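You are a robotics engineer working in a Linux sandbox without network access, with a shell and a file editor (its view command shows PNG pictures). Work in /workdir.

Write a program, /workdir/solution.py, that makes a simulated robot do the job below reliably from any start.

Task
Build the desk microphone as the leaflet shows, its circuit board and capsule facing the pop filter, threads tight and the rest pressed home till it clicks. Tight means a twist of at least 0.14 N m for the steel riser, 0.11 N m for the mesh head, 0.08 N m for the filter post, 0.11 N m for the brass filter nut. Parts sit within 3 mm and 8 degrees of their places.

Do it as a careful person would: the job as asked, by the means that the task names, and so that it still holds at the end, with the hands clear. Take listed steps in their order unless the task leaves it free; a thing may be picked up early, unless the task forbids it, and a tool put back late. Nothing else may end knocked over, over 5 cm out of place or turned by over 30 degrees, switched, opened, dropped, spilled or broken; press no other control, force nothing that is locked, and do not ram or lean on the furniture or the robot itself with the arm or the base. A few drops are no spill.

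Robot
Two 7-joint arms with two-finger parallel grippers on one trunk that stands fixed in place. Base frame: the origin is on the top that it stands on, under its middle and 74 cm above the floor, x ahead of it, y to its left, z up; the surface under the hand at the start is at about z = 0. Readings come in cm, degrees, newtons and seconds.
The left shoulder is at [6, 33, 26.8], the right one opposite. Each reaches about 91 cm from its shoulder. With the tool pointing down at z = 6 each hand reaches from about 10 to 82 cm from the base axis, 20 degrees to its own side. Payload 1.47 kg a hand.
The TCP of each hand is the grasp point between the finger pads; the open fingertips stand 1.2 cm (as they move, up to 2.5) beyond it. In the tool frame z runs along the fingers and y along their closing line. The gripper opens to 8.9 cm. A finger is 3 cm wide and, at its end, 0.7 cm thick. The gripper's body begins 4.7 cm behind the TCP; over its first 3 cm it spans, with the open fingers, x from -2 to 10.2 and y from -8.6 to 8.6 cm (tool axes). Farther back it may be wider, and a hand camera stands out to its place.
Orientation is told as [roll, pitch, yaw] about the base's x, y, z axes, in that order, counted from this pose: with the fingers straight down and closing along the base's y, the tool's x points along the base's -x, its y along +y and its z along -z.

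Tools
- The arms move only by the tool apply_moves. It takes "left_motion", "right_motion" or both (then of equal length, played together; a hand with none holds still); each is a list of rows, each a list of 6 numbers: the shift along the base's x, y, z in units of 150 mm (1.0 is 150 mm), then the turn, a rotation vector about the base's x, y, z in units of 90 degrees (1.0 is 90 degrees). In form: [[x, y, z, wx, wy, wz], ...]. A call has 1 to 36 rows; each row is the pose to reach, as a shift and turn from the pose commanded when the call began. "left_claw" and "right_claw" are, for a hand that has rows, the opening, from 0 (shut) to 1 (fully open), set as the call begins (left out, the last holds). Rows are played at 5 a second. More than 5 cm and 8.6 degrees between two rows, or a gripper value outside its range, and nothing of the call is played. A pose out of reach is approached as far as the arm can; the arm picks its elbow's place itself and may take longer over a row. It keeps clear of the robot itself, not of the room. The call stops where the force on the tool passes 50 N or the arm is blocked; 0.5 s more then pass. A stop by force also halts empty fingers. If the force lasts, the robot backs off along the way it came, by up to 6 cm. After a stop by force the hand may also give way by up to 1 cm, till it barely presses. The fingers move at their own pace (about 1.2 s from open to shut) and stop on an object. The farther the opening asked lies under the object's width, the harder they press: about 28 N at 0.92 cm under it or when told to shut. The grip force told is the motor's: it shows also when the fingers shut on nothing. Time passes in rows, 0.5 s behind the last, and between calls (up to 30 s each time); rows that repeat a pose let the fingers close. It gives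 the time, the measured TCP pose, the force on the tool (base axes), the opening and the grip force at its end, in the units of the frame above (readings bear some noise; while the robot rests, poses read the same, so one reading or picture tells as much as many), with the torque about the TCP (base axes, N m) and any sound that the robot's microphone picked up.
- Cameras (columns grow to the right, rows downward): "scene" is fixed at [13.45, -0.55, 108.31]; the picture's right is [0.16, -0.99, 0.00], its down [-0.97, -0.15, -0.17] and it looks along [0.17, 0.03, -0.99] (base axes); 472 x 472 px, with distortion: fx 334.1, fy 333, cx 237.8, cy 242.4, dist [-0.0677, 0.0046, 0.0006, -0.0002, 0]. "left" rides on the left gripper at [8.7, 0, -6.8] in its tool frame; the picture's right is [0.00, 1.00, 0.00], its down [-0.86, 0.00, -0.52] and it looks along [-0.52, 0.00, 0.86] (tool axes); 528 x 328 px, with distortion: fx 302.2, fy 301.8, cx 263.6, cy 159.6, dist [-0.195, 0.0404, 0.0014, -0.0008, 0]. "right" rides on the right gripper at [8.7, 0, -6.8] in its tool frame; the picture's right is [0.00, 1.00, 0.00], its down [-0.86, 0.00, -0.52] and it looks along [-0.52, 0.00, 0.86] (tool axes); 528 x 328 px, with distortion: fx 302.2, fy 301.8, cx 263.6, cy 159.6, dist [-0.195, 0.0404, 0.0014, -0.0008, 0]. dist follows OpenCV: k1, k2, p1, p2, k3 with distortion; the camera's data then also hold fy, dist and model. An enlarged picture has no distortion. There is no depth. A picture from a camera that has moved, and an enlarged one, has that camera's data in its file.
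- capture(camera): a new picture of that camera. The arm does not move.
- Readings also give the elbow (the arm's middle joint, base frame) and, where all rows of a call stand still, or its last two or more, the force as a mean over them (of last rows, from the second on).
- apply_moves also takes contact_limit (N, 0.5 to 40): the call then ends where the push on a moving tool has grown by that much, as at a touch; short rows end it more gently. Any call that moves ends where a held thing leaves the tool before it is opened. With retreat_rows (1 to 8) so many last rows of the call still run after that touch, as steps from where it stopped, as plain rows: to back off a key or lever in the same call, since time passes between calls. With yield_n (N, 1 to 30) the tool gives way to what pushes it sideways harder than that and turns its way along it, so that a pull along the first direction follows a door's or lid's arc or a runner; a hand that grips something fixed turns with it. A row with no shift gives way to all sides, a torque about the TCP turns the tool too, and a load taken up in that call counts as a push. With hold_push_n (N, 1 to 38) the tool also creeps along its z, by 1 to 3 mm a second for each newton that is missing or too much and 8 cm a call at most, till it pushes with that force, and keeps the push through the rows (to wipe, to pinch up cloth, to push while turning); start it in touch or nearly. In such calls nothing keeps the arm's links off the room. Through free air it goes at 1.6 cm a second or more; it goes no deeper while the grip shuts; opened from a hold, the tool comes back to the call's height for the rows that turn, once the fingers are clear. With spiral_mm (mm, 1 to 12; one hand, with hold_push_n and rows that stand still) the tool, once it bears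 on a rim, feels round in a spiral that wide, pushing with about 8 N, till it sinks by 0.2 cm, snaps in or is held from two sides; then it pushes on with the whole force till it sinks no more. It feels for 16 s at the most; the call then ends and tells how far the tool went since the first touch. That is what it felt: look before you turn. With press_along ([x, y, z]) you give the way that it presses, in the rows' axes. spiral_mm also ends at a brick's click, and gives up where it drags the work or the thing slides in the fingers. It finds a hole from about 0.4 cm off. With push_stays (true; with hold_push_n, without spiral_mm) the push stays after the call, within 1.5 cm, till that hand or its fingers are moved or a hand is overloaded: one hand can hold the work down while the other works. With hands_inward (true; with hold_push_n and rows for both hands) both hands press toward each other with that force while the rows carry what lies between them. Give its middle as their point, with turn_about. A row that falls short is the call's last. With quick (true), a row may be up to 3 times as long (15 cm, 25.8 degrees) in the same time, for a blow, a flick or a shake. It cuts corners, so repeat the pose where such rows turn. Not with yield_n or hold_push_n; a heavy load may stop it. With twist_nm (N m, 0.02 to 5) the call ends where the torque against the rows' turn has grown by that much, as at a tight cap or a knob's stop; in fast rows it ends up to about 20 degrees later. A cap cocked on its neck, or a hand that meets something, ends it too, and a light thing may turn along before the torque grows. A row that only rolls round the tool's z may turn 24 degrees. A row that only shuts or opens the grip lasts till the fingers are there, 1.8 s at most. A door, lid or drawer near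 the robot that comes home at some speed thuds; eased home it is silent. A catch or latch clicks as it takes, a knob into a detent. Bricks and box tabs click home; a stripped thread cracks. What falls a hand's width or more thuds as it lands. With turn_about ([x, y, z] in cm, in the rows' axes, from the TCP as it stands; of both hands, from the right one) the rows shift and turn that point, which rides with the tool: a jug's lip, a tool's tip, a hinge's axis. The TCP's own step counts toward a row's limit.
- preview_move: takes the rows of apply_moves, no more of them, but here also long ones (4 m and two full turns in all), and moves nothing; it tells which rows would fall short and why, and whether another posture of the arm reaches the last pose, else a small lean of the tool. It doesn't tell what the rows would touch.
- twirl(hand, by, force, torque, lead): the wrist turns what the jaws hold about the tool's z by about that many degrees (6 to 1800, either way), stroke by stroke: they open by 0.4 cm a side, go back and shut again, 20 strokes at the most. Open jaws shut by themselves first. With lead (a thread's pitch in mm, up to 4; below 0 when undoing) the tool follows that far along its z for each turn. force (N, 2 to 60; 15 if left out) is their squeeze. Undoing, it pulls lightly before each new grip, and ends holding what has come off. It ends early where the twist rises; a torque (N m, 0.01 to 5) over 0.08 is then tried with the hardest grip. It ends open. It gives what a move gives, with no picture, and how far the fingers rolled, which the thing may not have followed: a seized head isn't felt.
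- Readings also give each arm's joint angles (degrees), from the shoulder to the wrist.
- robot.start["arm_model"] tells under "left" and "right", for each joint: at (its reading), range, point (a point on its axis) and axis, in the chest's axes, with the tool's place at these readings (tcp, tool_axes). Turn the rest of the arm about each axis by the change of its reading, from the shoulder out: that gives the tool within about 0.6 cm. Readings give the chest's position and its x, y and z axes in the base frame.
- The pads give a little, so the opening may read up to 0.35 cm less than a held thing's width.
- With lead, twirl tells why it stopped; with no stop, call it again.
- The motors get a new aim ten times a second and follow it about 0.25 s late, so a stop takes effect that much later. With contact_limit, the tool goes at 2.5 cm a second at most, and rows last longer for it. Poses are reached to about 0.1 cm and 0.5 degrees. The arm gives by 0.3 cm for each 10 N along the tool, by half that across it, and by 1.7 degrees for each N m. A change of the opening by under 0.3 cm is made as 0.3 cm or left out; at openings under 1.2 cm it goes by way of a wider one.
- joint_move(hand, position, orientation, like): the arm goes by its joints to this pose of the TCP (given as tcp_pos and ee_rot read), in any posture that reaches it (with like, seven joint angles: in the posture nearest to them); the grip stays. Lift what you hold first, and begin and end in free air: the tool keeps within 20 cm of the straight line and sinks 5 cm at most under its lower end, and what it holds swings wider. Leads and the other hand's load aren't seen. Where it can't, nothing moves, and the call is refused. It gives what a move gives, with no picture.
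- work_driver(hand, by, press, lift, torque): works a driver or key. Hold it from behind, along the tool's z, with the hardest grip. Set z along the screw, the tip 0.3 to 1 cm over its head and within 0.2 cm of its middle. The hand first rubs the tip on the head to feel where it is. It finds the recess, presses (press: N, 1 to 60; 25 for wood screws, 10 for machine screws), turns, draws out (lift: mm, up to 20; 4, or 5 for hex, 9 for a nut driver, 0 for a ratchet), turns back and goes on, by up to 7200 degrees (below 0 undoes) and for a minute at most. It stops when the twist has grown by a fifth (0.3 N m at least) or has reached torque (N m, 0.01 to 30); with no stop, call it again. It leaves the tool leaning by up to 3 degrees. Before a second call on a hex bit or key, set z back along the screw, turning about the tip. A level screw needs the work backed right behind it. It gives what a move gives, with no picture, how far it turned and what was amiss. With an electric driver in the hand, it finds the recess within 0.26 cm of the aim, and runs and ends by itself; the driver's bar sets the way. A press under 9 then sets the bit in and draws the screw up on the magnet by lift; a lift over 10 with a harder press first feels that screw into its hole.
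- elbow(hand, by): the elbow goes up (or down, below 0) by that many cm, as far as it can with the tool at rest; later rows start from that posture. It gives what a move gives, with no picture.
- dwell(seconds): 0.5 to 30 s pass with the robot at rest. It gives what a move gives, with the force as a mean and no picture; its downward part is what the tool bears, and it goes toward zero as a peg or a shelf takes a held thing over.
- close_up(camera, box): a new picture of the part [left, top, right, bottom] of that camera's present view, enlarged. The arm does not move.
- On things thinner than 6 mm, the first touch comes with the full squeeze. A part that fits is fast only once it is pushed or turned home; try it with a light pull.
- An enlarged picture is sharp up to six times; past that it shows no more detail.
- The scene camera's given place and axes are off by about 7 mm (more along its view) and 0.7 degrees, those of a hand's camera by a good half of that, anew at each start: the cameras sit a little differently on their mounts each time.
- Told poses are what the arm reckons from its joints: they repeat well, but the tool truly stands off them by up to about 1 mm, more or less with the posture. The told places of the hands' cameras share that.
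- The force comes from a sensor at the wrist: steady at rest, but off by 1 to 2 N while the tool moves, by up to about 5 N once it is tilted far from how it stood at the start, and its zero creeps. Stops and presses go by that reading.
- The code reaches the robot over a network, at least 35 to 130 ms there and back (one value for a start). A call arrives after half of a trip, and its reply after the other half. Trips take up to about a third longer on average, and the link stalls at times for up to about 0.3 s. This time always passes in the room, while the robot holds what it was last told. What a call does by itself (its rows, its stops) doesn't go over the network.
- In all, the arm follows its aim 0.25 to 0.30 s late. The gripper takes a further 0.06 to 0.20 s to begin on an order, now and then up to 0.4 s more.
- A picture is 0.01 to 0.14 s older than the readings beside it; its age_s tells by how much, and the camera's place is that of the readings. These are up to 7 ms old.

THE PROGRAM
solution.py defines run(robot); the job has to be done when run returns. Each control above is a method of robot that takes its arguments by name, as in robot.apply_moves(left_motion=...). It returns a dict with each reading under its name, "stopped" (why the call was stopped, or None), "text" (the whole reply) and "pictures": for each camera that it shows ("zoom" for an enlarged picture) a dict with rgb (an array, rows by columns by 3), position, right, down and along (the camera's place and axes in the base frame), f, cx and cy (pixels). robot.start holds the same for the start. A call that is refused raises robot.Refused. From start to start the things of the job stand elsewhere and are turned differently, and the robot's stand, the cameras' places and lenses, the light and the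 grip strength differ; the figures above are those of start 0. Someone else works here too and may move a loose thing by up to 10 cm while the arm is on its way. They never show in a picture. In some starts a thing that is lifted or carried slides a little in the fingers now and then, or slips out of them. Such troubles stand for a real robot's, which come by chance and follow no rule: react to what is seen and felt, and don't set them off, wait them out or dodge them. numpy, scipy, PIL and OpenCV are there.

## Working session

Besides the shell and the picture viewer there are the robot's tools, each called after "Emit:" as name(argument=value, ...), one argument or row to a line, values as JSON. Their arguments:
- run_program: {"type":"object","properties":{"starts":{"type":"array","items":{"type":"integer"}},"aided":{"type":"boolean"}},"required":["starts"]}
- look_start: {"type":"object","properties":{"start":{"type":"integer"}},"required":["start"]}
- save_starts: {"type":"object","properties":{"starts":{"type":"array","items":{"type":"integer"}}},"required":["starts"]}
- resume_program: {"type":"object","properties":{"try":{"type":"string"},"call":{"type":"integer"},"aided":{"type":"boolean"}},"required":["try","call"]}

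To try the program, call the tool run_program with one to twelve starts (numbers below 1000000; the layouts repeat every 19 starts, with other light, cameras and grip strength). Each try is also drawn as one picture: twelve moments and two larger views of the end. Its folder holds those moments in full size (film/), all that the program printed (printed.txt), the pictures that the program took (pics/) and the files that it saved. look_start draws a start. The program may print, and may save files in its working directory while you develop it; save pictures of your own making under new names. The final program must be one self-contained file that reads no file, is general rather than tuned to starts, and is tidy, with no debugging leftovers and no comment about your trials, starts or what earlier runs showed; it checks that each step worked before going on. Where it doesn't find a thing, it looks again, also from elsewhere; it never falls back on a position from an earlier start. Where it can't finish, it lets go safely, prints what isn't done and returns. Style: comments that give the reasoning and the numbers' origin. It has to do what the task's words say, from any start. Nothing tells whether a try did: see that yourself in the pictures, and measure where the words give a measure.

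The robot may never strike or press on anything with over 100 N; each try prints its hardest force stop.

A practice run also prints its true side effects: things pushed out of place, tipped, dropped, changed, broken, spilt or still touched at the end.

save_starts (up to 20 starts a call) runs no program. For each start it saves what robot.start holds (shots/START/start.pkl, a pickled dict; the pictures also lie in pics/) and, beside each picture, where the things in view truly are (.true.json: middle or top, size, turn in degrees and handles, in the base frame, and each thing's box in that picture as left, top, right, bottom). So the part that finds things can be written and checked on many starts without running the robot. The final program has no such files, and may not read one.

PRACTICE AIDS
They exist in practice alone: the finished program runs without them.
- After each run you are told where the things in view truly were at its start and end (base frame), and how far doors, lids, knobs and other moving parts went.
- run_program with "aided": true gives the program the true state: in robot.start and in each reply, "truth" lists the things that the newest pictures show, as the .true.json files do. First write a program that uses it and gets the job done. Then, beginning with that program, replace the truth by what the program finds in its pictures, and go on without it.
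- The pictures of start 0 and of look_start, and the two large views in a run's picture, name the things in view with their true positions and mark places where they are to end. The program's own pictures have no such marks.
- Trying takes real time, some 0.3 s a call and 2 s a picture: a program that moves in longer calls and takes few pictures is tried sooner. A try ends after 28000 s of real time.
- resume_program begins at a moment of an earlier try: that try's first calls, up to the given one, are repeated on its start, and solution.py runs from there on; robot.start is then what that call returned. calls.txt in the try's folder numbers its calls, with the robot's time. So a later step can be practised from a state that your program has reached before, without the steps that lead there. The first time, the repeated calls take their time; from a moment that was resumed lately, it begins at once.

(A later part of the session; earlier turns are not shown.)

View /tmp/m.png

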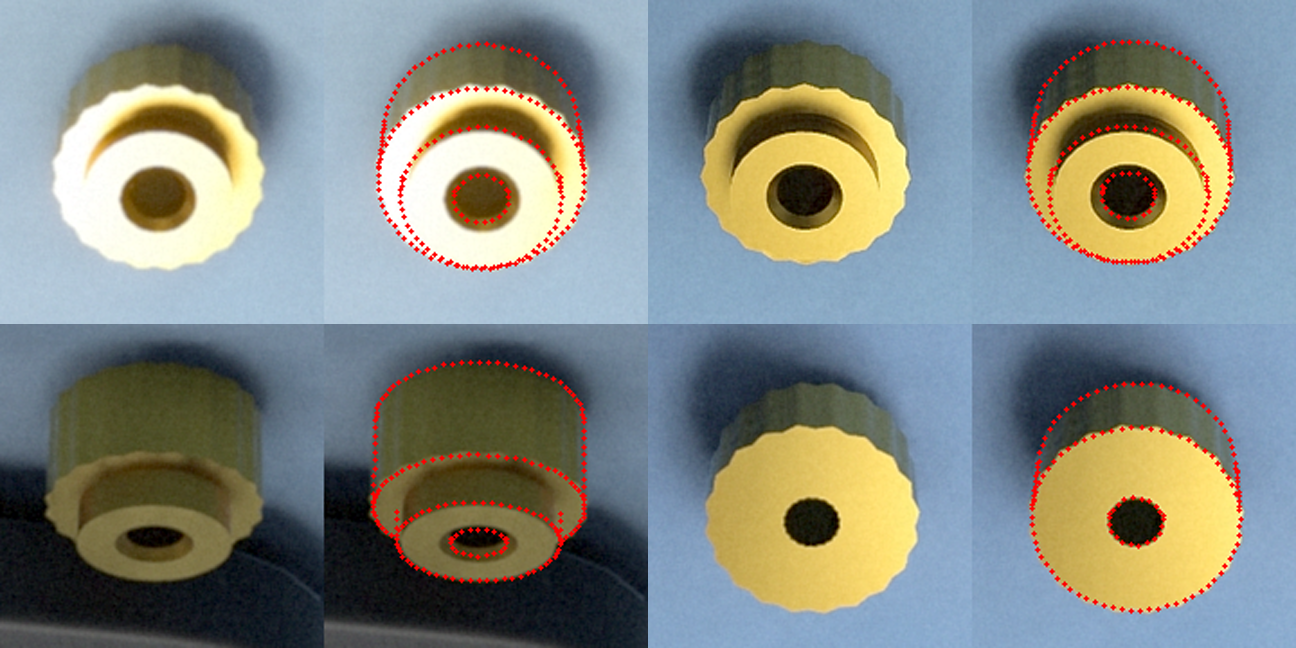

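```bash
cd /workdir && wc -l src/*.py && cat mk2.sh && cat rep.sh && cat dev.py && ls -d runs/* 2>/dev/null | tail -5; ls | head -80
```

```text
   112 src/a_geom.py
   148 src/b_shapes.py
   121 src/c_parts.py
   189 src/d_view.py
    76 src/e_arm.py
   139 src/f_find.py
    47 src/g_lens.py
   224 src/h_hand.py
   140 src/i_room.py
   234 src/j_bench.py
   275 src/k_plan.py
    91 src/l_work.py
   411 src/m_build.py
   102 src/n_run.py
  2309 total
#!/bin/sh
# ./mk2.sh [extra files] -> solution.py = src pieces + extras
cd /workdir; cat src/[a-z]_*.py "$@" > solution.py
#!/bin/sh
# rep.sh RUN : the program's prints (but seated/turned), events, per start
for d in runs/$1_start*; do echo "== $d"; grep -E '##|ON SEAT|LANDED|CRASH|HEARD|STOP|MOVES|NO CLICK|shut in \[.+\]|END' $d/log.txt | grep -vE '## (seated|[a-z]+ turned)' | cut -c1-170; done
import pickle,glob,numpy as np,cv2
from PIL import Image
np.set_printoptions(precision=3,suppress=True,linewidth=170)
def data(run):
    D=pickle.load(open(run+'/data.pkl','rb'))
    for d in D: d['z']['rgb']=cv2.imdecode(d['z']['rgb'],1)
    return D
def sheet(ims,cols,scale=1,out='/tmp/m.png',gamma=0.7,labels=None):
    ims=[np.array(i) for i in ims]
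    ims=[cv2.resize((255*(i/255.)**gamma).astype(np.uint8),None,fx=scale,fy=scale,interpolation=cv2.INTER_AREA if scale<1 else cv2.INTER_CUBIC) for i in ims]
    h=max(i.shape[0] for i in ims); w=max(i.shape[1] for i in ims)
    W=np.zeros((h*((len(ims)+cols-1)//cols),w*cols,3),np.uint8)
    for k,i in enumerate(ims):
        if i.ndim==2: i=np.dstack([i]*3)
        if labels: i=cv2.putText(np.ascontiguousarray(i),str(labels[k]),(2,11),0,.4,(255,255,0),1)
        W[k//cols*h:k//cols*h+i.shape[0],k%cols*w:k%cols*w+i.shape[1]]=i
    Image.fromarray(W).save(out)
def src(*names):
    import glob
    return ''.join(open(f).read() for n in names for f in sorted(glob.glob(f'/workdir/src/{n}_*.py')))
def views(run):
    return pickle.load(open(f'/workdir/runs/{run}/views.pkl','rb'))
LOADER='''
def mkview(d):
    v=View(dict(rgb=cv2.imdecode(d['jpg'],1),f=d['f'][0],fy=d['f'][1],cx=d['c'][0],cy=d['c'][1],dist=d['dist']),d['T']@d['mount'])
    v.blocked=v.cover(finger_solids(d['opening']),d['T'],0.01*v.focal[0]); return v
def draw(v,solids,T,im=None,col=(255,0,0),others=()):
    im=v.rgb.copy() if im is None else im
    p,_=edges_of(solids,v,others)[1](T)
    for u in v.project(p).round().astype(int): cv2.circle(im,tuple(u.tolist()),1,col,-1) if abs(u).max()<5000 else 0
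    return im
'''
runs/049_start57
runs/049_start58
runs/049_start59
runs/049_start60
runs/049_start66
cams0.pkl
clut.py
dev.py
dims.pkl
drop.py
dropseat.py
exp1.py
exp_base.py
exp_common.py
exp_common2.py
explore1.py
explore2.py
f1.py
f2.py
held.py
lastlog.sh
layouts.py
lib0.py
m1.py
m2.py
m3.py
m4.py
m5.py
m6.py
m7.py
meas.py
mk.sh
mk2.sh
mont.py
nd.py
nutexp.py
pics
plansim.py
r.py
r1.py
rep.sh
runs
s1.py
shots
slips.py
solution.py
spy.py
src
start0
state.py
stats.py
stress.py
sub.py
thr.py
tr.py
x1.py
```

```bash
cd /workdir && cat src/c_parts.py
```

```text
# ======================================================================================
# The kit. All sizes were measured in enlarged pictures of the parts. A part's z is its
# axis as built in, and its origin is the middle of its underside.
# ======================================================================================
POST_XY = (7.8, 5.62)       # the small stud, from the big one, in the foot's axes
PLATE = 1.6                 # the height of the foot's plate; its rounded edge shows 0.2 lower
LETTERING = box((-0.1, 4.2), (-4.95, -3.5), (1.3, PLATE))       # the white name on it
FACING_X = rot(Y, 90)       # lays a disc's axis along x

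SOLIDS = {
    'foot': [Prism(rounded([(-3.5, -2.8, 2.7), (7.5, -3.0, 2.5), (8.0, 5.5, 2.0), (-3.1, 2.8, 3.1)]),
                   0.35, PLATE - 0.2),
             Lathe([(0, 1.4), (0.5, 1.5), (0.5, 2.6), (0.4, 2.7), (0, 2.7)], unseen=(1, 2)),
             Lathe([(0, 1.4), (0.3, 1.5), (0.3, 2.32), (0.23, 2.4), (0, 2.4)], pose([*POST_XY, 0]),
                   unseen=(1, 2))],
    'riser': [Lathe([(0.6, 0), (1.1, 0), (1.1, 4), (0.6, 4), (0.6, 4.85), (0.45, 5), (0, 5), (0, 1.3),
                     (0.5, 1.3), (0.5, 0.1)], unseen=(8, 9))],
    'mount': [Lathe([(0, 0), (2.89, 0), (2.89, 1.48), (2.6, 1.48), (2.3, 1.0), (2.3, 2.49), (1.98, 2.49),
                     (1.98, 1.6), (0, 1.6)], unseen=(4,))],
    'frame': [Lathe([(0, 0), (1.8, 0), (1.95, 0.15), (1.95, 2), (1.7, 2), (1.7, 2.35), (1.57, 2.5), (0, 2.5)]),
              box((-0.4, 0.4), (1.1, 1.58), (2.5, 6.6)), box((-0.4, 0.4), (-1.58, -1.1), (2.5, 6.6))],
    'board': [box((-0.08, 0.08), (-1.3, 1.3), (0, 4)), box((-0.79, 0.79), (-0.79, 0.79), (0, 0.7)),
              box((-0.63, 0.63), (-0.55, 0.55), (0.7, 0.95)), box((-0.34, 0.34), (-0.59, 0.59), (2.35, 3.7))],
    'sleeve': [Lathe([(1.73, 0), (2.04, 0), (2.04, 5), (1.73, 5)])],
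    'deck': [Lathe([(0, 0), (1.7, 0), (1.7, 0.4), (2, 0.4), (2, 0.7), (1.65, 0.7), (1.65, 1.83), (1.5, 2),
                    (0.3, 2), (0.3, 2.7), (0.22, 2.8), (0, 2.8)], unseen=(2, 8, 9))],
    'capsule': [Lathe([(0.39, 0), (0.9, 0), (0.9, 0.91), (0, 0.91), (0, 0.8), (0.31, 0.8), (0.31, 0.1)],
                      unseen=(5, 6)),
                Lathe([(0, -0.46), (1.28, -0.46), (1.37, -0.37), (1.37, 0.37), (1.28, 0.46), (0, 0.46)],
                      pose([0, 0, 2.45], FACING_X))],
    'ring': [Lathe([(1.69, 0), (2.1, 0), (2.1, 0.6), (1.69, 0.6)])],
    'head': [Lathe([(1.72, 0), (2.03, 0), (2.03, 0.91), (2.03, 4.79), (1.93, 5.19), (1.34, 5.5), (0, 5.5),
                    (0, 5.1), (1.72, 4.9)], unseen=(8,))],
    'post': [Lathe([(0, 0), (1.38, 0), (1.38, 1.05), (0.65, 1.05), (0.65, 12.15), (0.25, 12.15), (0.25, 14.33),
                    (0.18, 14.4), (0, 14.4)], unseen=(6,))],
    'filter': [box((-1.09, 1.09), (-7.8, 1.1), (0, 1)),
               Lathe([(0, -0.05), (2.8, -0.05), (2.8, -0.3), (3.33, -0.3), (3.33, 0.3), (2.8, 0.3), (2.8, 0.05),
                      (0, 0.05)], pose([0, -5.62, 4.38], FACING_X)),
               Lathe([(0.3, 0.9), (0.31, 0.9), (0.31, 1)], unseen=(0, 1))],
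    'nut': [Lathe([(0.27, 0), (0.8, 0), (0.8, 0.37), (1.04, 0.37), (1.04, 1.4), (0.27, 1.4)], unseen=(2,))],
}
ORDER = list(SOLIDS)        # as the leaflet's steps 1 to 13

# Parts that aren't round, with the turns about their own z in which they can lie.
ROLLS = {'foot': (), 'frame': range(0, 180, 30), 'board': (0, 90), 'capsule': (0, 90), 'filter': (0, 180)}
PERIOD = {'frame': 180, 'board': 180, 'capsule': 180}       # these look the same after half a turn
SPIN = 10                                                   # round parts are tried in turns this far apart
EITHER_END = ('sleeve', 'ring')                             # plain tubes: either end may be up

# A coloured part's hue (see Colours), and the least share of its outline that shows it.
HUES = {'mount': ('red', 0.01), 'board': ('green', 0.15), 'sleeve': ('blue', 0.15), 'deck': ('orange', 0.2),
        'capsule': ('yellow', 0.03), 'ring': ('red', 0.12), 'nut': ('yellow', 0.1)}


class Part:
    """A part of the kit: its shape, the ways in which it can rest, and where it was last seen."""

    def __init__(self, name):
        self.name, self.solids = name, SOLIDS[name]
        self.T = None           # its pose; None while it is missing
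        self.merit = 0.0        # how well a picture showed it there
        self.last_seen = 40 * X     # where to begin looking for it; None once it has been sought in vain
        self.vacated = []       # where it has been expected in vain
        self.shunned = []       # the (hand, pose) of grips on it that have failed
        self.upsets = 0         # how often taking it was given up since something had moved
        self.corners = np.vstack([apply(s.place, s.corners()) for s in self.solids] + [np.zeros(3)])    # the foot has pads
        low, high = self.corners.min(0), self.corners.max(0)
        self.middle, self.size, self.height = (low + high) / 2, np.linalg.norm(high - low), high[2]
        grid = np.mgrid[tuple(slice(a + 0.01, b, 0.12) for a, b in zip(low, high))].reshape(3, -1).T
        filled = grid[np.any([s.contains(apply(inv(s.place), grid)) for s in self.solids], 0)]
        self.balance = filled.mean(0)
        self.points = np.vstack([apply(s.place, s.surface()) for s in self.solids] + [filled])
        # One of them in each 0.5 cm cube stands for it when the hand's room is checked.
        self.cloud = self.points[np.unique(np.floor(self.points / 0.5), axis=0, return_index=True)[1]]
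        self.rests = [np.eye(3)] + [R for roll in ROLLS.get(name, (0,)) for R in self.rests_at(roll)]

    def rests_at(self, roll):
        """It can rest on each side of its convex outline that has its balance point above it."""
        turn = rot(Z, roll)
        hull = cv2.convexHull((self.corners @ turn.T)[:, ::2].astype(np.float32))[:, 0]
        balance = (turn @ self.balance)[::2]
        for a, b in zip(hull, np.roll(hull, -1, 0)):
            along = unit(b - a)
            tilt = np.degrees(np.arctan2(along[1], along[0])) % 360
            rise = abs((balance - a) @ (along[::-1] * [1, -1]))
            # It has to stand a tip of 4 degrees; of 10 if it is upside down, where it could fall any way.
            steady = min((balance - a) @ along, (b - balance) @ along) > (0.07 if tilt < 179 else 0.17) * rise
            if steady and 5 < tilt < (170 if self.name in EITHER_END else 180.5) and (tilt < 179 or roll == 0):
                yield rot(Y, tilt) @ turn

    def resting(self, R, at):
        """Its pose when it rests, turned by R, with its middle above the point at."""
        p = at - R @ self.middle
        return pose([p[0], p[1], at[2] - (self.corners @ R[2]).min()], R)

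    def righted(self, T):
        """A plain tube that is upside down counts as upright."""
        return T @ pose(self.height * Z, rot(X, 180)) if self.name in EITHER_END and T[2, 2] < -0.5 else T

    def centre(self, T=None):
        return apply(self.T if T is None else T, self.middle)

    def tilt(self):
        return angle_between(self.T[:3, 2], Z)

    def floor(self):
        """The height of what it rests on: the bench, or the foot's plate."""
        return PLATE * (apply(self.T, self.corners)[:, 2].min() > PLATE / 2)

    def spins(self):
        """The turns about its own axis that leave it as it was."""
        step = PERIOD.get(self.name, 360 if self.name in ROLLS else SPIN)
        return [pose(R=rot(Z, angle)) for angle in range(0, 360, step)]

    def lose(self, near=None):
        if near is None:
            near = self.centre()
            self.vacated.append(near)
        self.last_seen, self.T = near, None
```

```bash
cd /workdir && cat src/a_geom.py src/b_shapes.py src/d_view.py
```

```text
import copy
from collections import namedtuple
from contextlib import suppress
from itertools import islice, product

import cv2
import numpy as np
from scipy.ndimage import binary_dilation, binary_erosion
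from scipy.spatial.distance import cdist
from scipy.spatial.transform import Rotation

# ======================================================================================
# Geometry. Lengths are in cm and angles in degrees; a pose is a 4 x 4 matrix.
# ======================================================================================
X, Y, Z = np.eye(3)
TOOL_DOWN = np.diag([-1.0, 1.0, -1.0])      # the tool's axes at [roll, pitch, yaw] = 0


def unit(v):
    v = np.asarray(v, float)
    return v / (np.linalg.norm(v, axis=-1, keepdims=True) + 1e-12)


def wrap(angle, period=360.0):
    return (angle + period / 2) % period - period / 2


def heading(v):
    return np.degrees(np.arctan2(v[1], v[0]))


def level(angle):
    """The level unit vector with this heading."""
    return np.array([np.cos(np.radians(angle)), np.sin(np.radians(angle)), 0.0])


def rot(axis, angle=1.0):
    """The turn by angle about a unit axis; or by a rotation vector if angle is left out."""
    return cv2.Rodrigues(np.radians(np.asarray(axis, float) * angle))[0]


def rotvec(R):
    return Rotation.from_matrix(R[:3, :3]).as_rotvec(degrees=True)


def angle_between(a, b):
    return np.degrees(np.arccos(np.clip(unit(a) @ unit(b), -1, 1)))


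def pose(p=(0, 0, 0), R=None):
    T = np.eye(4)
    T[:3, 3] = p
    if R is not None:
        T[:3, :3] = R
    return T


def inv(T):
    return pose(-T[:3, :3].T @ T[:3, 3], T[:3, :3].T)


def apply(T, points):
    return np.asarray(points, float) @ T[:3, :3].T + T[:3, 3]


def shifted(T, by):
    return pose(T[:3, 3] + by, T[:3, :3])


def at_height(T, z):
    return pose([*T[:2, 3], z], T[:3, :3])


def turned(T, R, about):
    """The pose T after the turn R about a point."""
    return pose(about + R @ (T[:3, 3] - about), R @ T[:3, :3])


def tool_axes(yaw, pitch=0):
    """The tool's axes with the jaws level. A positive pitch lifts the camera's side."""
    return rot(Z, yaw) @ rot(Y, pitch) @ TOOL_DOWN


def yaw_of(T):
    return heading(T[:3, 1]) - 90


def way(A, B, step=3.0, swing=7.5, long_way=False):
    """Poses on the straight line from A to B, at most step and swing apart. The turn about the
    vertical is kept apart from the rest, so that level jaws stay level; it may go the long way round."""
    yaw = wrap(yaw_of(B) - yaw_of(A))
    yaw -= 360 * np.sign(yaw) * long_way
    rest, shift = rotvec((rot(Z, yaw) @ A[:3, :3]).T @ B[:3, :3]), B[:3, 3] - A[:3, 3]
    count = int(np.ceil(max(np.linalg.norm(shift) / step, (abs(yaw) + np.linalg.norm(rest)) / swing) - 1e-3))
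    return [pose(A[:3, 3] + shift * s, rot(Z, yaw * s) @ A[:3, :3] @ rot(rest * s))
            for s in np.arange(1, count + 1) / max(count, 1)]


def apart(A, B):
    """The shift and the turn between two poses."""
    return np.linalg.norm(A[:3, 3] - B[:3, 3]), np.linalg.norm(rotvec(A[:3, :3] @ B[:3, :3].T))


def alike(A, B, shift, turn):
    return all(np.less(apart(A, B), (shift, turn)))


def align(a, b):
    """The smallest turn that takes direction a to direction b."""
    return rot(unit(np.cross(a, b)), angle_between(a, b))


# ======================================================================================
# Shapes. A part is a list of simple solids; each can tell which edges a camera would
# see on it, and whether a point lies inside it.
# ======================================================================================
SKIN = 0.025    # a line of sight may graze a solid this deep, so that it doesn't hide its own edges


class Lathe:
    """A solid of revolution about z, given by its outline of (radius, height) corners."""

    def __init__(self, outline, place=None, unseen=()):
        self.outline = np.array(outline, float)
        self.place = pose() if place is None else place
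        self.unseen = unseen        # corners that make no clean edge in a picture
        self.low = self.outline[:, 1].min() - 0.1
        cells = np.round((self.outline - [0, self.low]) / SKIN).astype(np.int32)
        cells[cells[:, 0] == 0, 0] = -3
        section = np.zeros(tuple(cells.max(0)[::-1] + 4), np.uint8)
        cv2.fillPoly(section, [cells], 1)
        self.section = cv2.erode(section, np.ones((3, 3), np.uint8)).astype(bool)
        rims = self.corners().reshape(len(self.outline), -1, 3)
        self.pieces = np.concatenate([rims, np.roll(rims, -1, 0)], 1)     # convex, and together the whole
        self.pieces = self.pieces[np.diff(self.outline[:, 1], append=self.outline[0, 1]) > 0]

    def contains(self, p):
        col = (np.hypot(p[..., 0], p[..., 1]) / SKIN + 0.5).astype(int)
        row = ((p[..., 2] - self.low) / SKIN + 0.5).astype(int)
        return self.section[np.clip(row, 0, len(self.section) - 1),
                            np.minimum(col, self.section.shape[1] - 1)]

    def corners(self, outline=None):
        a = np.linspace(0, 2 * np.pi, 24, endpoint=False)
        return np.vstack([np.c_[r * np.cos(a), r * np.sin(a), 0 * a + z]
                          for r, z in (self.outline if outline is None else outline)])

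    def surface(self):
        return self.corners(subdivided(self.outline))

    def edges(self, eye, gap):
        """Points and directions of the rims, and of the flanks' contours as seen from eye."""
        found = []
        for i, (r, z) in enumerate(self.outline):
            if r > 0 and i not in self.unseen:
                a = np.linspace(0, 2 * np.pi, max(20, int(2 * np.pi * r / gap)), endpoint=False)
                found.append((np.c_[r * np.cos(a), r * np.sin(a), 0 * a + z],
                              np.c_[-np.sin(a), np.cos(a), 0 * a]))
            r2, z2 = self.outline[(i + 1) % len(self.outline)]
            if abs(z2 - z) > 0.25 and r > 0 and r2 > 0:
                c = (r + (r2 - r) / (z2 - z) * (eye[2] - z)) / (np.hypot(eye[0], eye[1]) + 1e-9)
                for side in (-1, 1) if abs(c) < 1 else ():
                    out = level(heading(eye) + side * np.degrees(np.arccos(c)))
                    found.append(line_points(out * r + Z * z, out * r2 + Z * z2, gap))
        return found


class Prism:
    """A convex outline (anticlockwise) drawn out along z from low to high."""

    def __init__(self, outline, low, high, place=None):
        self.outline, self.low, self.high = np.array(outline, float), low, high
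        self.place = pose() if place is None else place
        self.along = unit(np.roll(self.outline, -1, 0) - self.outline)
        self.normals = self.along[:, ::-1] * [1, -1]
        self.reach = (self.normals * self.outline).sum(1) - SKIN
        self.pieces = self.corners()[None]

    def contains(self, p):
        inside = (p[..., 2] > self.low + SKIN) & (p[..., 2] < self.high - SKIN)
        inside[inside] = (p[inside][:, :2] @ self.normals.T < self.reach).all(1)
        return inside

    def corners(self):
        return np.array([[*c, z] for c in self.outline for z in (self.low, self.high)])

    def surface(self):
        return np.array([[*c, z] for c in subdivided(self.outline) for z in subdivided([self.low, self.high])])

    def edges(self, eye, gap):
        found = []
        for i, a in enumerate(self.outline):
            b = self.outline[(i + 1) % len(self.outline)]
            found += [line_points([*a, z], [*b, z], gap) for z in (self.low, self.high)]
            if self.along[i] @ self.along[i - 1] < 0.5:
                found.append(line_points([*a, self.low], [*a, self.high], gap))
        return found


def subdivided(outline):
    """A closed outline with a point at least every 0.3 cm."""
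    return np.concatenate([np.linspace(a, b, int(np.linalg.norm(b - a) / 0.3) + 1, endpoint=False)
                           for a, b in zip(np.array(outline), np.roll(outline, -1, 0))])


def line_points(a, b, gap):
    a, b = np.array(a, float), np.array(b, float)
    n = max(1, int(np.linalg.norm(b - a) / gap))
    return a + np.outer((np.arange(n) + 0.5) / n, b - a), np.tile(unit(b - a), (n, 1))


def box(x, y, z, place=None):
    return Prism([(x[0], y[0]), (x[1], y[0]), (x[1], y[1]), (x[0], y[1])], *z, place)


def rounded(circles):
    """The outline that a band takes round these (x, y, radius) circles."""
    a = np.linspace(0, 2 * np.pi, 48, endpoint=False)
    points = np.vstack([np.c_[x + r * np.cos(a), y + r * np.sin(a)] for x, y, r in circles])
    return cv2.convexHull(points.astype(np.float32))[:, 0].astype(float)


def placed(solids, T):
    """The solids of a part at the pose T, as (solid, pose) pairs."""
    return [(s, T @ s.place) for s in solids]


def moved(solids, T):
    """Copies of the solids that stand at the pose T."""
    copies = [copy.copy(solid) for solid in solids]
    for solid in copies:
        solid.place = T @ solid.place
    return copies


def hidden(points, eye, bodies, depth=9.0):
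    """Which points have one of the bodies between them and the eye (within depth of them)."""
    steps = np.r_[np.arange(0.07, 1.0, 0.07), np.arange(1.0, depth, 0.15)]
    sight = unit(eye - points)
    out = np.zeros(len(points), bool)
    for solid, T in bodies:
        open_ = np.flatnonzero(~out)
        start, way = apply(inv(T), points[open_]), sight[open_] @ T[:3, :3]
        out[open_] = solid.contains(start[:, None] + way[:, None] * steps[:, None]).any(1)
    return out


def visible_edges(solids, T, eye, gap, others=()):
    """Points and directions of the edges that are seen from eye on a part at the pose T."""
    points, ways = [], []
    bodies = placed(solids, T)
    for solid, S in bodies:
        for p, d in solid.edges(apply(inv(S), eye), gap):
            points.append(apply(S, p))
            ways.append(d @ S[:3, :3].T)
    points, ways = np.vstack(points), np.vstack(ways)
    seen = ~hidden(points, eye, bodies + list(others))
    return points[seen], ways[seen]


# ======================================================================================
# Pictures, and fitting a known shape to the edges in them.
# ======================================================================================
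WIDTH, HEIGHT = 528, 328    # px, of every picture from a hand's camera


class View:
    """A picture with the pose of its camera (x to the right, y down, z along the view)."""

    def __init__(self, picture, camera):
        self.rgb = picture['rgb']
        self.camera, self.eye = camera, camera[:3, 3]
        self.focal = np.array([picture['f'], picture.get('fy', picture['f'])], float)
        self.centre = np.array([picture['cx'], picture['cy']], float)
        self.dist = np.array(picture.get('dist', np.zeros(5)), float)
        # The root evens out the grain, so that an edge counts alike in light and shade.
        self.tone = np.sqrt(cv2.GaussianBlur(self.rgb.astype(np.float32), (0, 0), 1.0) + 4)
        self.blocked = np.zeros((HEIGHT, WIDTH), bool)      # where the hand hides the room
        self.plate = np.zeros((HEIGHT, WIDTH), bool)        # where the foot's plate serves as the background
        self.fields = {}

    def project(self, points):
        q = (np.asarray(points, float) - self.eye) @ self.camera[:3, :3]
        xy = q[..., :2] / np.maximum(q[..., 2:], 0.5)
        if self.dist.any():
            k1, k2, p1, p2, _ = self.dist
            x, y = xy[..., 0], xy[..., 1]
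            r2 = np.minimum(x * x + y * y, 2.0)     # the lens model ends just outside the picture
            grow = 1 + k1 * r2 + k2 * r2 * r2 + 2 * p1 * y + 2 * p2 * x
            xy = np.stack([x * grow + p2 * r2, y * grow + p1 * r2], -1)
        return xy * self.focal + self.centre

    def at_height(self, pixel, z):
        """The point at height z that this pixel shows."""
        flat = ((np.asarray(pixel, float) - self.centre) / self.focal).reshape(1, 1, 2)
        ray = self.camera[:3, :3] @ [*cv2.undistortPoints(flat, np.eye(3), self.dist).ravel(), 1]
        return self.eye + ray * (z - self.eye[2]) / min(ray[2], -0.05)

    def scale(self, point):
        """Pixels per cm at that point."""
        return self.focal[0] / max((point - self.eye) @ self.camera[:3, 2], 1.0)

    def shows(self, pixels, margin=3):
        """Which pixels lie in the picture, and not behind the hand."""
        inside = ((pixels >= margin) & (pixels < [WIDTH - 1 - margin, HEIGHT - 1 - margin])).all(-1)
        at = np.clip(pixels + 0.5, 0, [WIDTH - 1, HEIGHT - 1]).astype(int)
        return inside & ~self.blocked[at[..., 1], at[..., 0]]

    def outline(self, solids, T):
        """The convex patches that a shape at the pose T covers in the picture."""
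        patches = []
        for solid, S in placed(solids, T):
            pieces = apply(S, solid.pieces)
            patches += list(self.project(pieces[((pieces - self.eye) @ self.camera[:3, 2]).min(1) > 0.5]))
        return patches

    def cover(self, solids, T, grow=0):
        mask = paint(self.outline(solids, T), (HEIGHT, WIDTH))
        return (cv2.dilate(mask, disc(grow)) if grow else mask) > 0

    def normals(self, points, ways):
        """The pixels of edge points, and the directions across their edges."""
        pixels = self.project(points)
        return pixels, unit(self.project(points + 0.01 * ways) - pixels)[:, ::-1] * [1, -1]

    def nearest_edges(self, pixels, across, reach):
        """For each point: how far across its edge the best edge of the picture lies, and how clear it is."""
        steps = np.arange(-reach - 1, reach + 1.01, 0.5)
        lines = pixels[:, None] + across[:, None] * steps[:, None]
        profile = 0
        for aside in (-2, 0, 2):    # the mean along the edge calms the grain
            at = (lines + aside * (across[:, ::-1] * [1, -1])[:, None]).astype(np.float32)
            profile = profile + cv2.remap(self.tone, at, None, cv2.INTER_LINEAR, None, cv2.BORDER_REPLICATE) / 3
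        slope = np.linalg.norm(profile[:, 2:] - profile[:, :-2], axis=2)
        before, here, after, steps = slope[:, :-2], slope[:, 1:-1], slope[:, 2:], steps[2:-2]
        merit = (here >= before) * (here >= after) * here / (here + FAINT) * np.exp(-(steps / reach) ** 2)
        best = np.arange(len(merit)), merit.argmax(1)
        a, b, c = before[best], here[best], after[best]
        offset = steps[best[1]] + 0.5 * np.clip(0.5 * (a - c) / (a - 2 * b + c - 1e-9), -1, 1)
        return offset, b * b / (b * b + FAINT ** 2) * (merit[best] > 0)

    def edge_field(self, blur):
        """The edges' directions as complex numbers of twice their angle, up to 1 long. Texture and
        grain point all ways and so cancel out; an edge counts the same whichever side is the brighter."""
        if blur not in self.fields:
            soft = cv2.GaussianBlur(self.tone, (0, 0), 0.8)
            du, dv = cv2.Sobel(soft, -1, 1, 0) / 8, cv2.Sobel(soft, -1, 0, 1) / 8
            field = np.dstack([(du * du - dv * dv).sum(2), 2 * (du * dv).sum(2)])
            field /= (du * du + dv * dv).sum(2)[..., None] + (0.6 * FAINT) ** 2
            crest = cv2.Canny((du * 1000).astype(np.int16), (dv * 1000).astype(np.int16), 30, 50, L2gradient=True)
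            field[self.blocked | (crest == 0)] = 0
            field = cv2.GaussianBlur(field, (0, 0), blur) * np.float32(2.3 * blur)     # 1 again on a clean edge
            field /= np.maximum(np.linalg.norm(field, axis=2, keepdims=True), 1)
            field = cv2.copyMakeBorder(field, 1, 1, 1, 1, cv2.BORDER_CONSTANT, value=0)
            self.fields[blur] = field.view(np.complex64)[..., 0]
        return self.fields[blur]

    def support(self, pixels, across, blur):
        """How well the picture bears out an edge at each of these points, from -1 to 1."""
        u, v = np.moveaxis(np.clip(pixels + 1.5, 0, [WIDTH + 1, HEIGHT + 1]).astype(np.int16), -1, 0)
        return (self.edge_field(blur)[v, u] * (across[..., 0] - 1j * across[..., 1]).astype(np.complex64) ** 2).real


FAINT = 0.25    # a slope of View.tone per pixel, some three times that of the grain


def disc(radius):
    return cv2.getStructuringElement(cv2.MORPH_ELLIPSE, (2 * int(radius) + 1,) * 2)


def paint(patches, shape):
    mask = np.zeros(shape, np.uint8)
    for patch in patches:
        corners = np.clip(patch * 8, -2e5, 2e5).astype(np.int32)
        cv2.fillConvexPoly(mask, cv2.convexHull(corners), 1, cv2.LINE_8, 3)
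    return mask


def freedom(shifts=(), turns=(), shift=0.01, turn=0.1, lever=(0, 0, 0)):
    """How unsure a pose is, as a covariance: by shift (cm) and turn (degrees) in all ways, and more along
    or about the given vectors, whose lengths tell by how much. The lever leads from the turns' pivot to the pose."""
    ways = [np.r_[v, 0, 0, 0] for v in shifts] + [np.r_[np.cross(np.radians(v), lever), v] for v in turns]
    return np.diag([shift ** 2] * 3 + [turn ** 2] * 3) + sum(np.outer(v, v) for v in ways)


def settle(sight, T, plane, reach, axis=Z, swing=0):
    """The pose near T at which a shape's edges are best borne out by one picture. All shifts within
    reach along the plane's two vectors are tried, with all turns within swing about the axis."""
    view, edges = sight
    points, ways = edges(T)
    seen = np.flatnonzero(view.shows(view.project(points), -20))
    if len(seen) < 8:
        return T
    seen = seen[::max(1, len(seen) // 120)]
    points, ways, middle = points[seen], ways[seen], points[seen].mean(0)
    step = max(2.0 / view.scale(middle), reach / 10)
    line = np.arange(-int(reach / step), int(reach / step) + 1) * step
    grid = np.stack(np.meshgrid(line, line), -1).reshape(-1, 2)
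    grid = grid[np.hypot(*grid.T) <= reach + step / 2]
    shifts = (view.project(middle + grid @ np.array(plane)) - view.project(middle)).astype(np.float32)
    count = int(np.radians(swing) * np.linalg.norm(points - middle, axis=1).max() / (1.5 * step))
    best = -np.inf, T
    for angle in np.linspace(-swing, swing, 2 * count + 1) if count else [0]:
        R = rot(axis, angle)
        pixels, across = view.normals(middle + (points - middle) @ R.T, ways @ R.T)
        merit = view.support(pixels.astype(np.float32) + shifts[:, None], across, 1.8).mean(1)
        merit -= 0.03 * ((grid ** 2).sum(1) / reach ** 2 + (angle / max(swing, 1)) ** 2)    # of equals, the nearest
        if merit.max() > best[0]:
            best = merit.max(), shifted(turned(T, R, middle), grid[merit.argmax()] @ np.array(plane))
    return best[1]


def fit_edges(sights, T, unsure, reach=0.15):
    """Moves the pose T so that a shape's edges fall on those in the pictures.

    sights: (view, edges) pairs, where edges(T) gives the points and directions to be seen.
    reach: how far off (cm) the edges may be at first. Returns the pose, and how well the
    pictures bear out its edges (0 for a wrong pose, 0.5 to 1 for a right one).
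    """
    stiffness, moved, support = np.linalg.inv(unsure), np.zeros(6), []
    for k, reach in enumerate(np.minimum(reach, [1, 0.12, 0.08, 0.06, 0.04, 0.04])):
        if k % 3 == 0:
            drawn, drawn_at = [edges(T) for _, edges in sights], inv(T)
        rows, misses, weights, support = [], [], [], []
        for (view, _), (points, ways) in zip(sights, drawn):
            points, ways = apply(T @ drawn_at, points), ways @ (T @ drawn_at)[:3, :3].T
            seen = view.shows(view.project(points))
            if seen.sum() < 8:
                continue
            points, (pixels, across) = points[seen], view.normals(points[seen], ways[seen])
            scale = view.scale(points.mean(0))
            near = max(reach * scale, 2.0)
            offset, clear = view.nearest_edges(pixels, across, near)
            clear *= np.clip(view.support(pixels + across * offset[:, None], across, 1.0), 0, 1)
            support.append(view.support(pixels, across, 1.0))
            pull = np.stack([((view.project(points + 0.01 * e) - pixels) * across).sum(1) for e in np.eye(3)], 1) * 100
            rows.append(np.c_[pull, np.radians(np.cross(points - T[:3, 3], pull))] / scale)
            misses.append(offset / scale)
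            # The errors of a picture's points go together; they count as 20 readings of 0.02 cm each.
            weights.append(clear / (1 + (offset / (0.4 * near)) ** 2) * 20 / len(points) / max(0.02, reach / 3) ** 2)
        if not rows:
            return T, 0.0
        J, miss, weight = np.vstack(rows), np.concatenate(misses), np.concatenate(weights)
        step = np.linalg.solve(J.T @ (J * weight[:, None]) + stiffness, J.T @ (weight * miss) - stiffness @ moved)
        moved += step
        T = pose(T[:3, 3] + step[:3], rot(step[3:]) @ T[:3, :3])
    return T, float(np.concatenate(support).mean())
```

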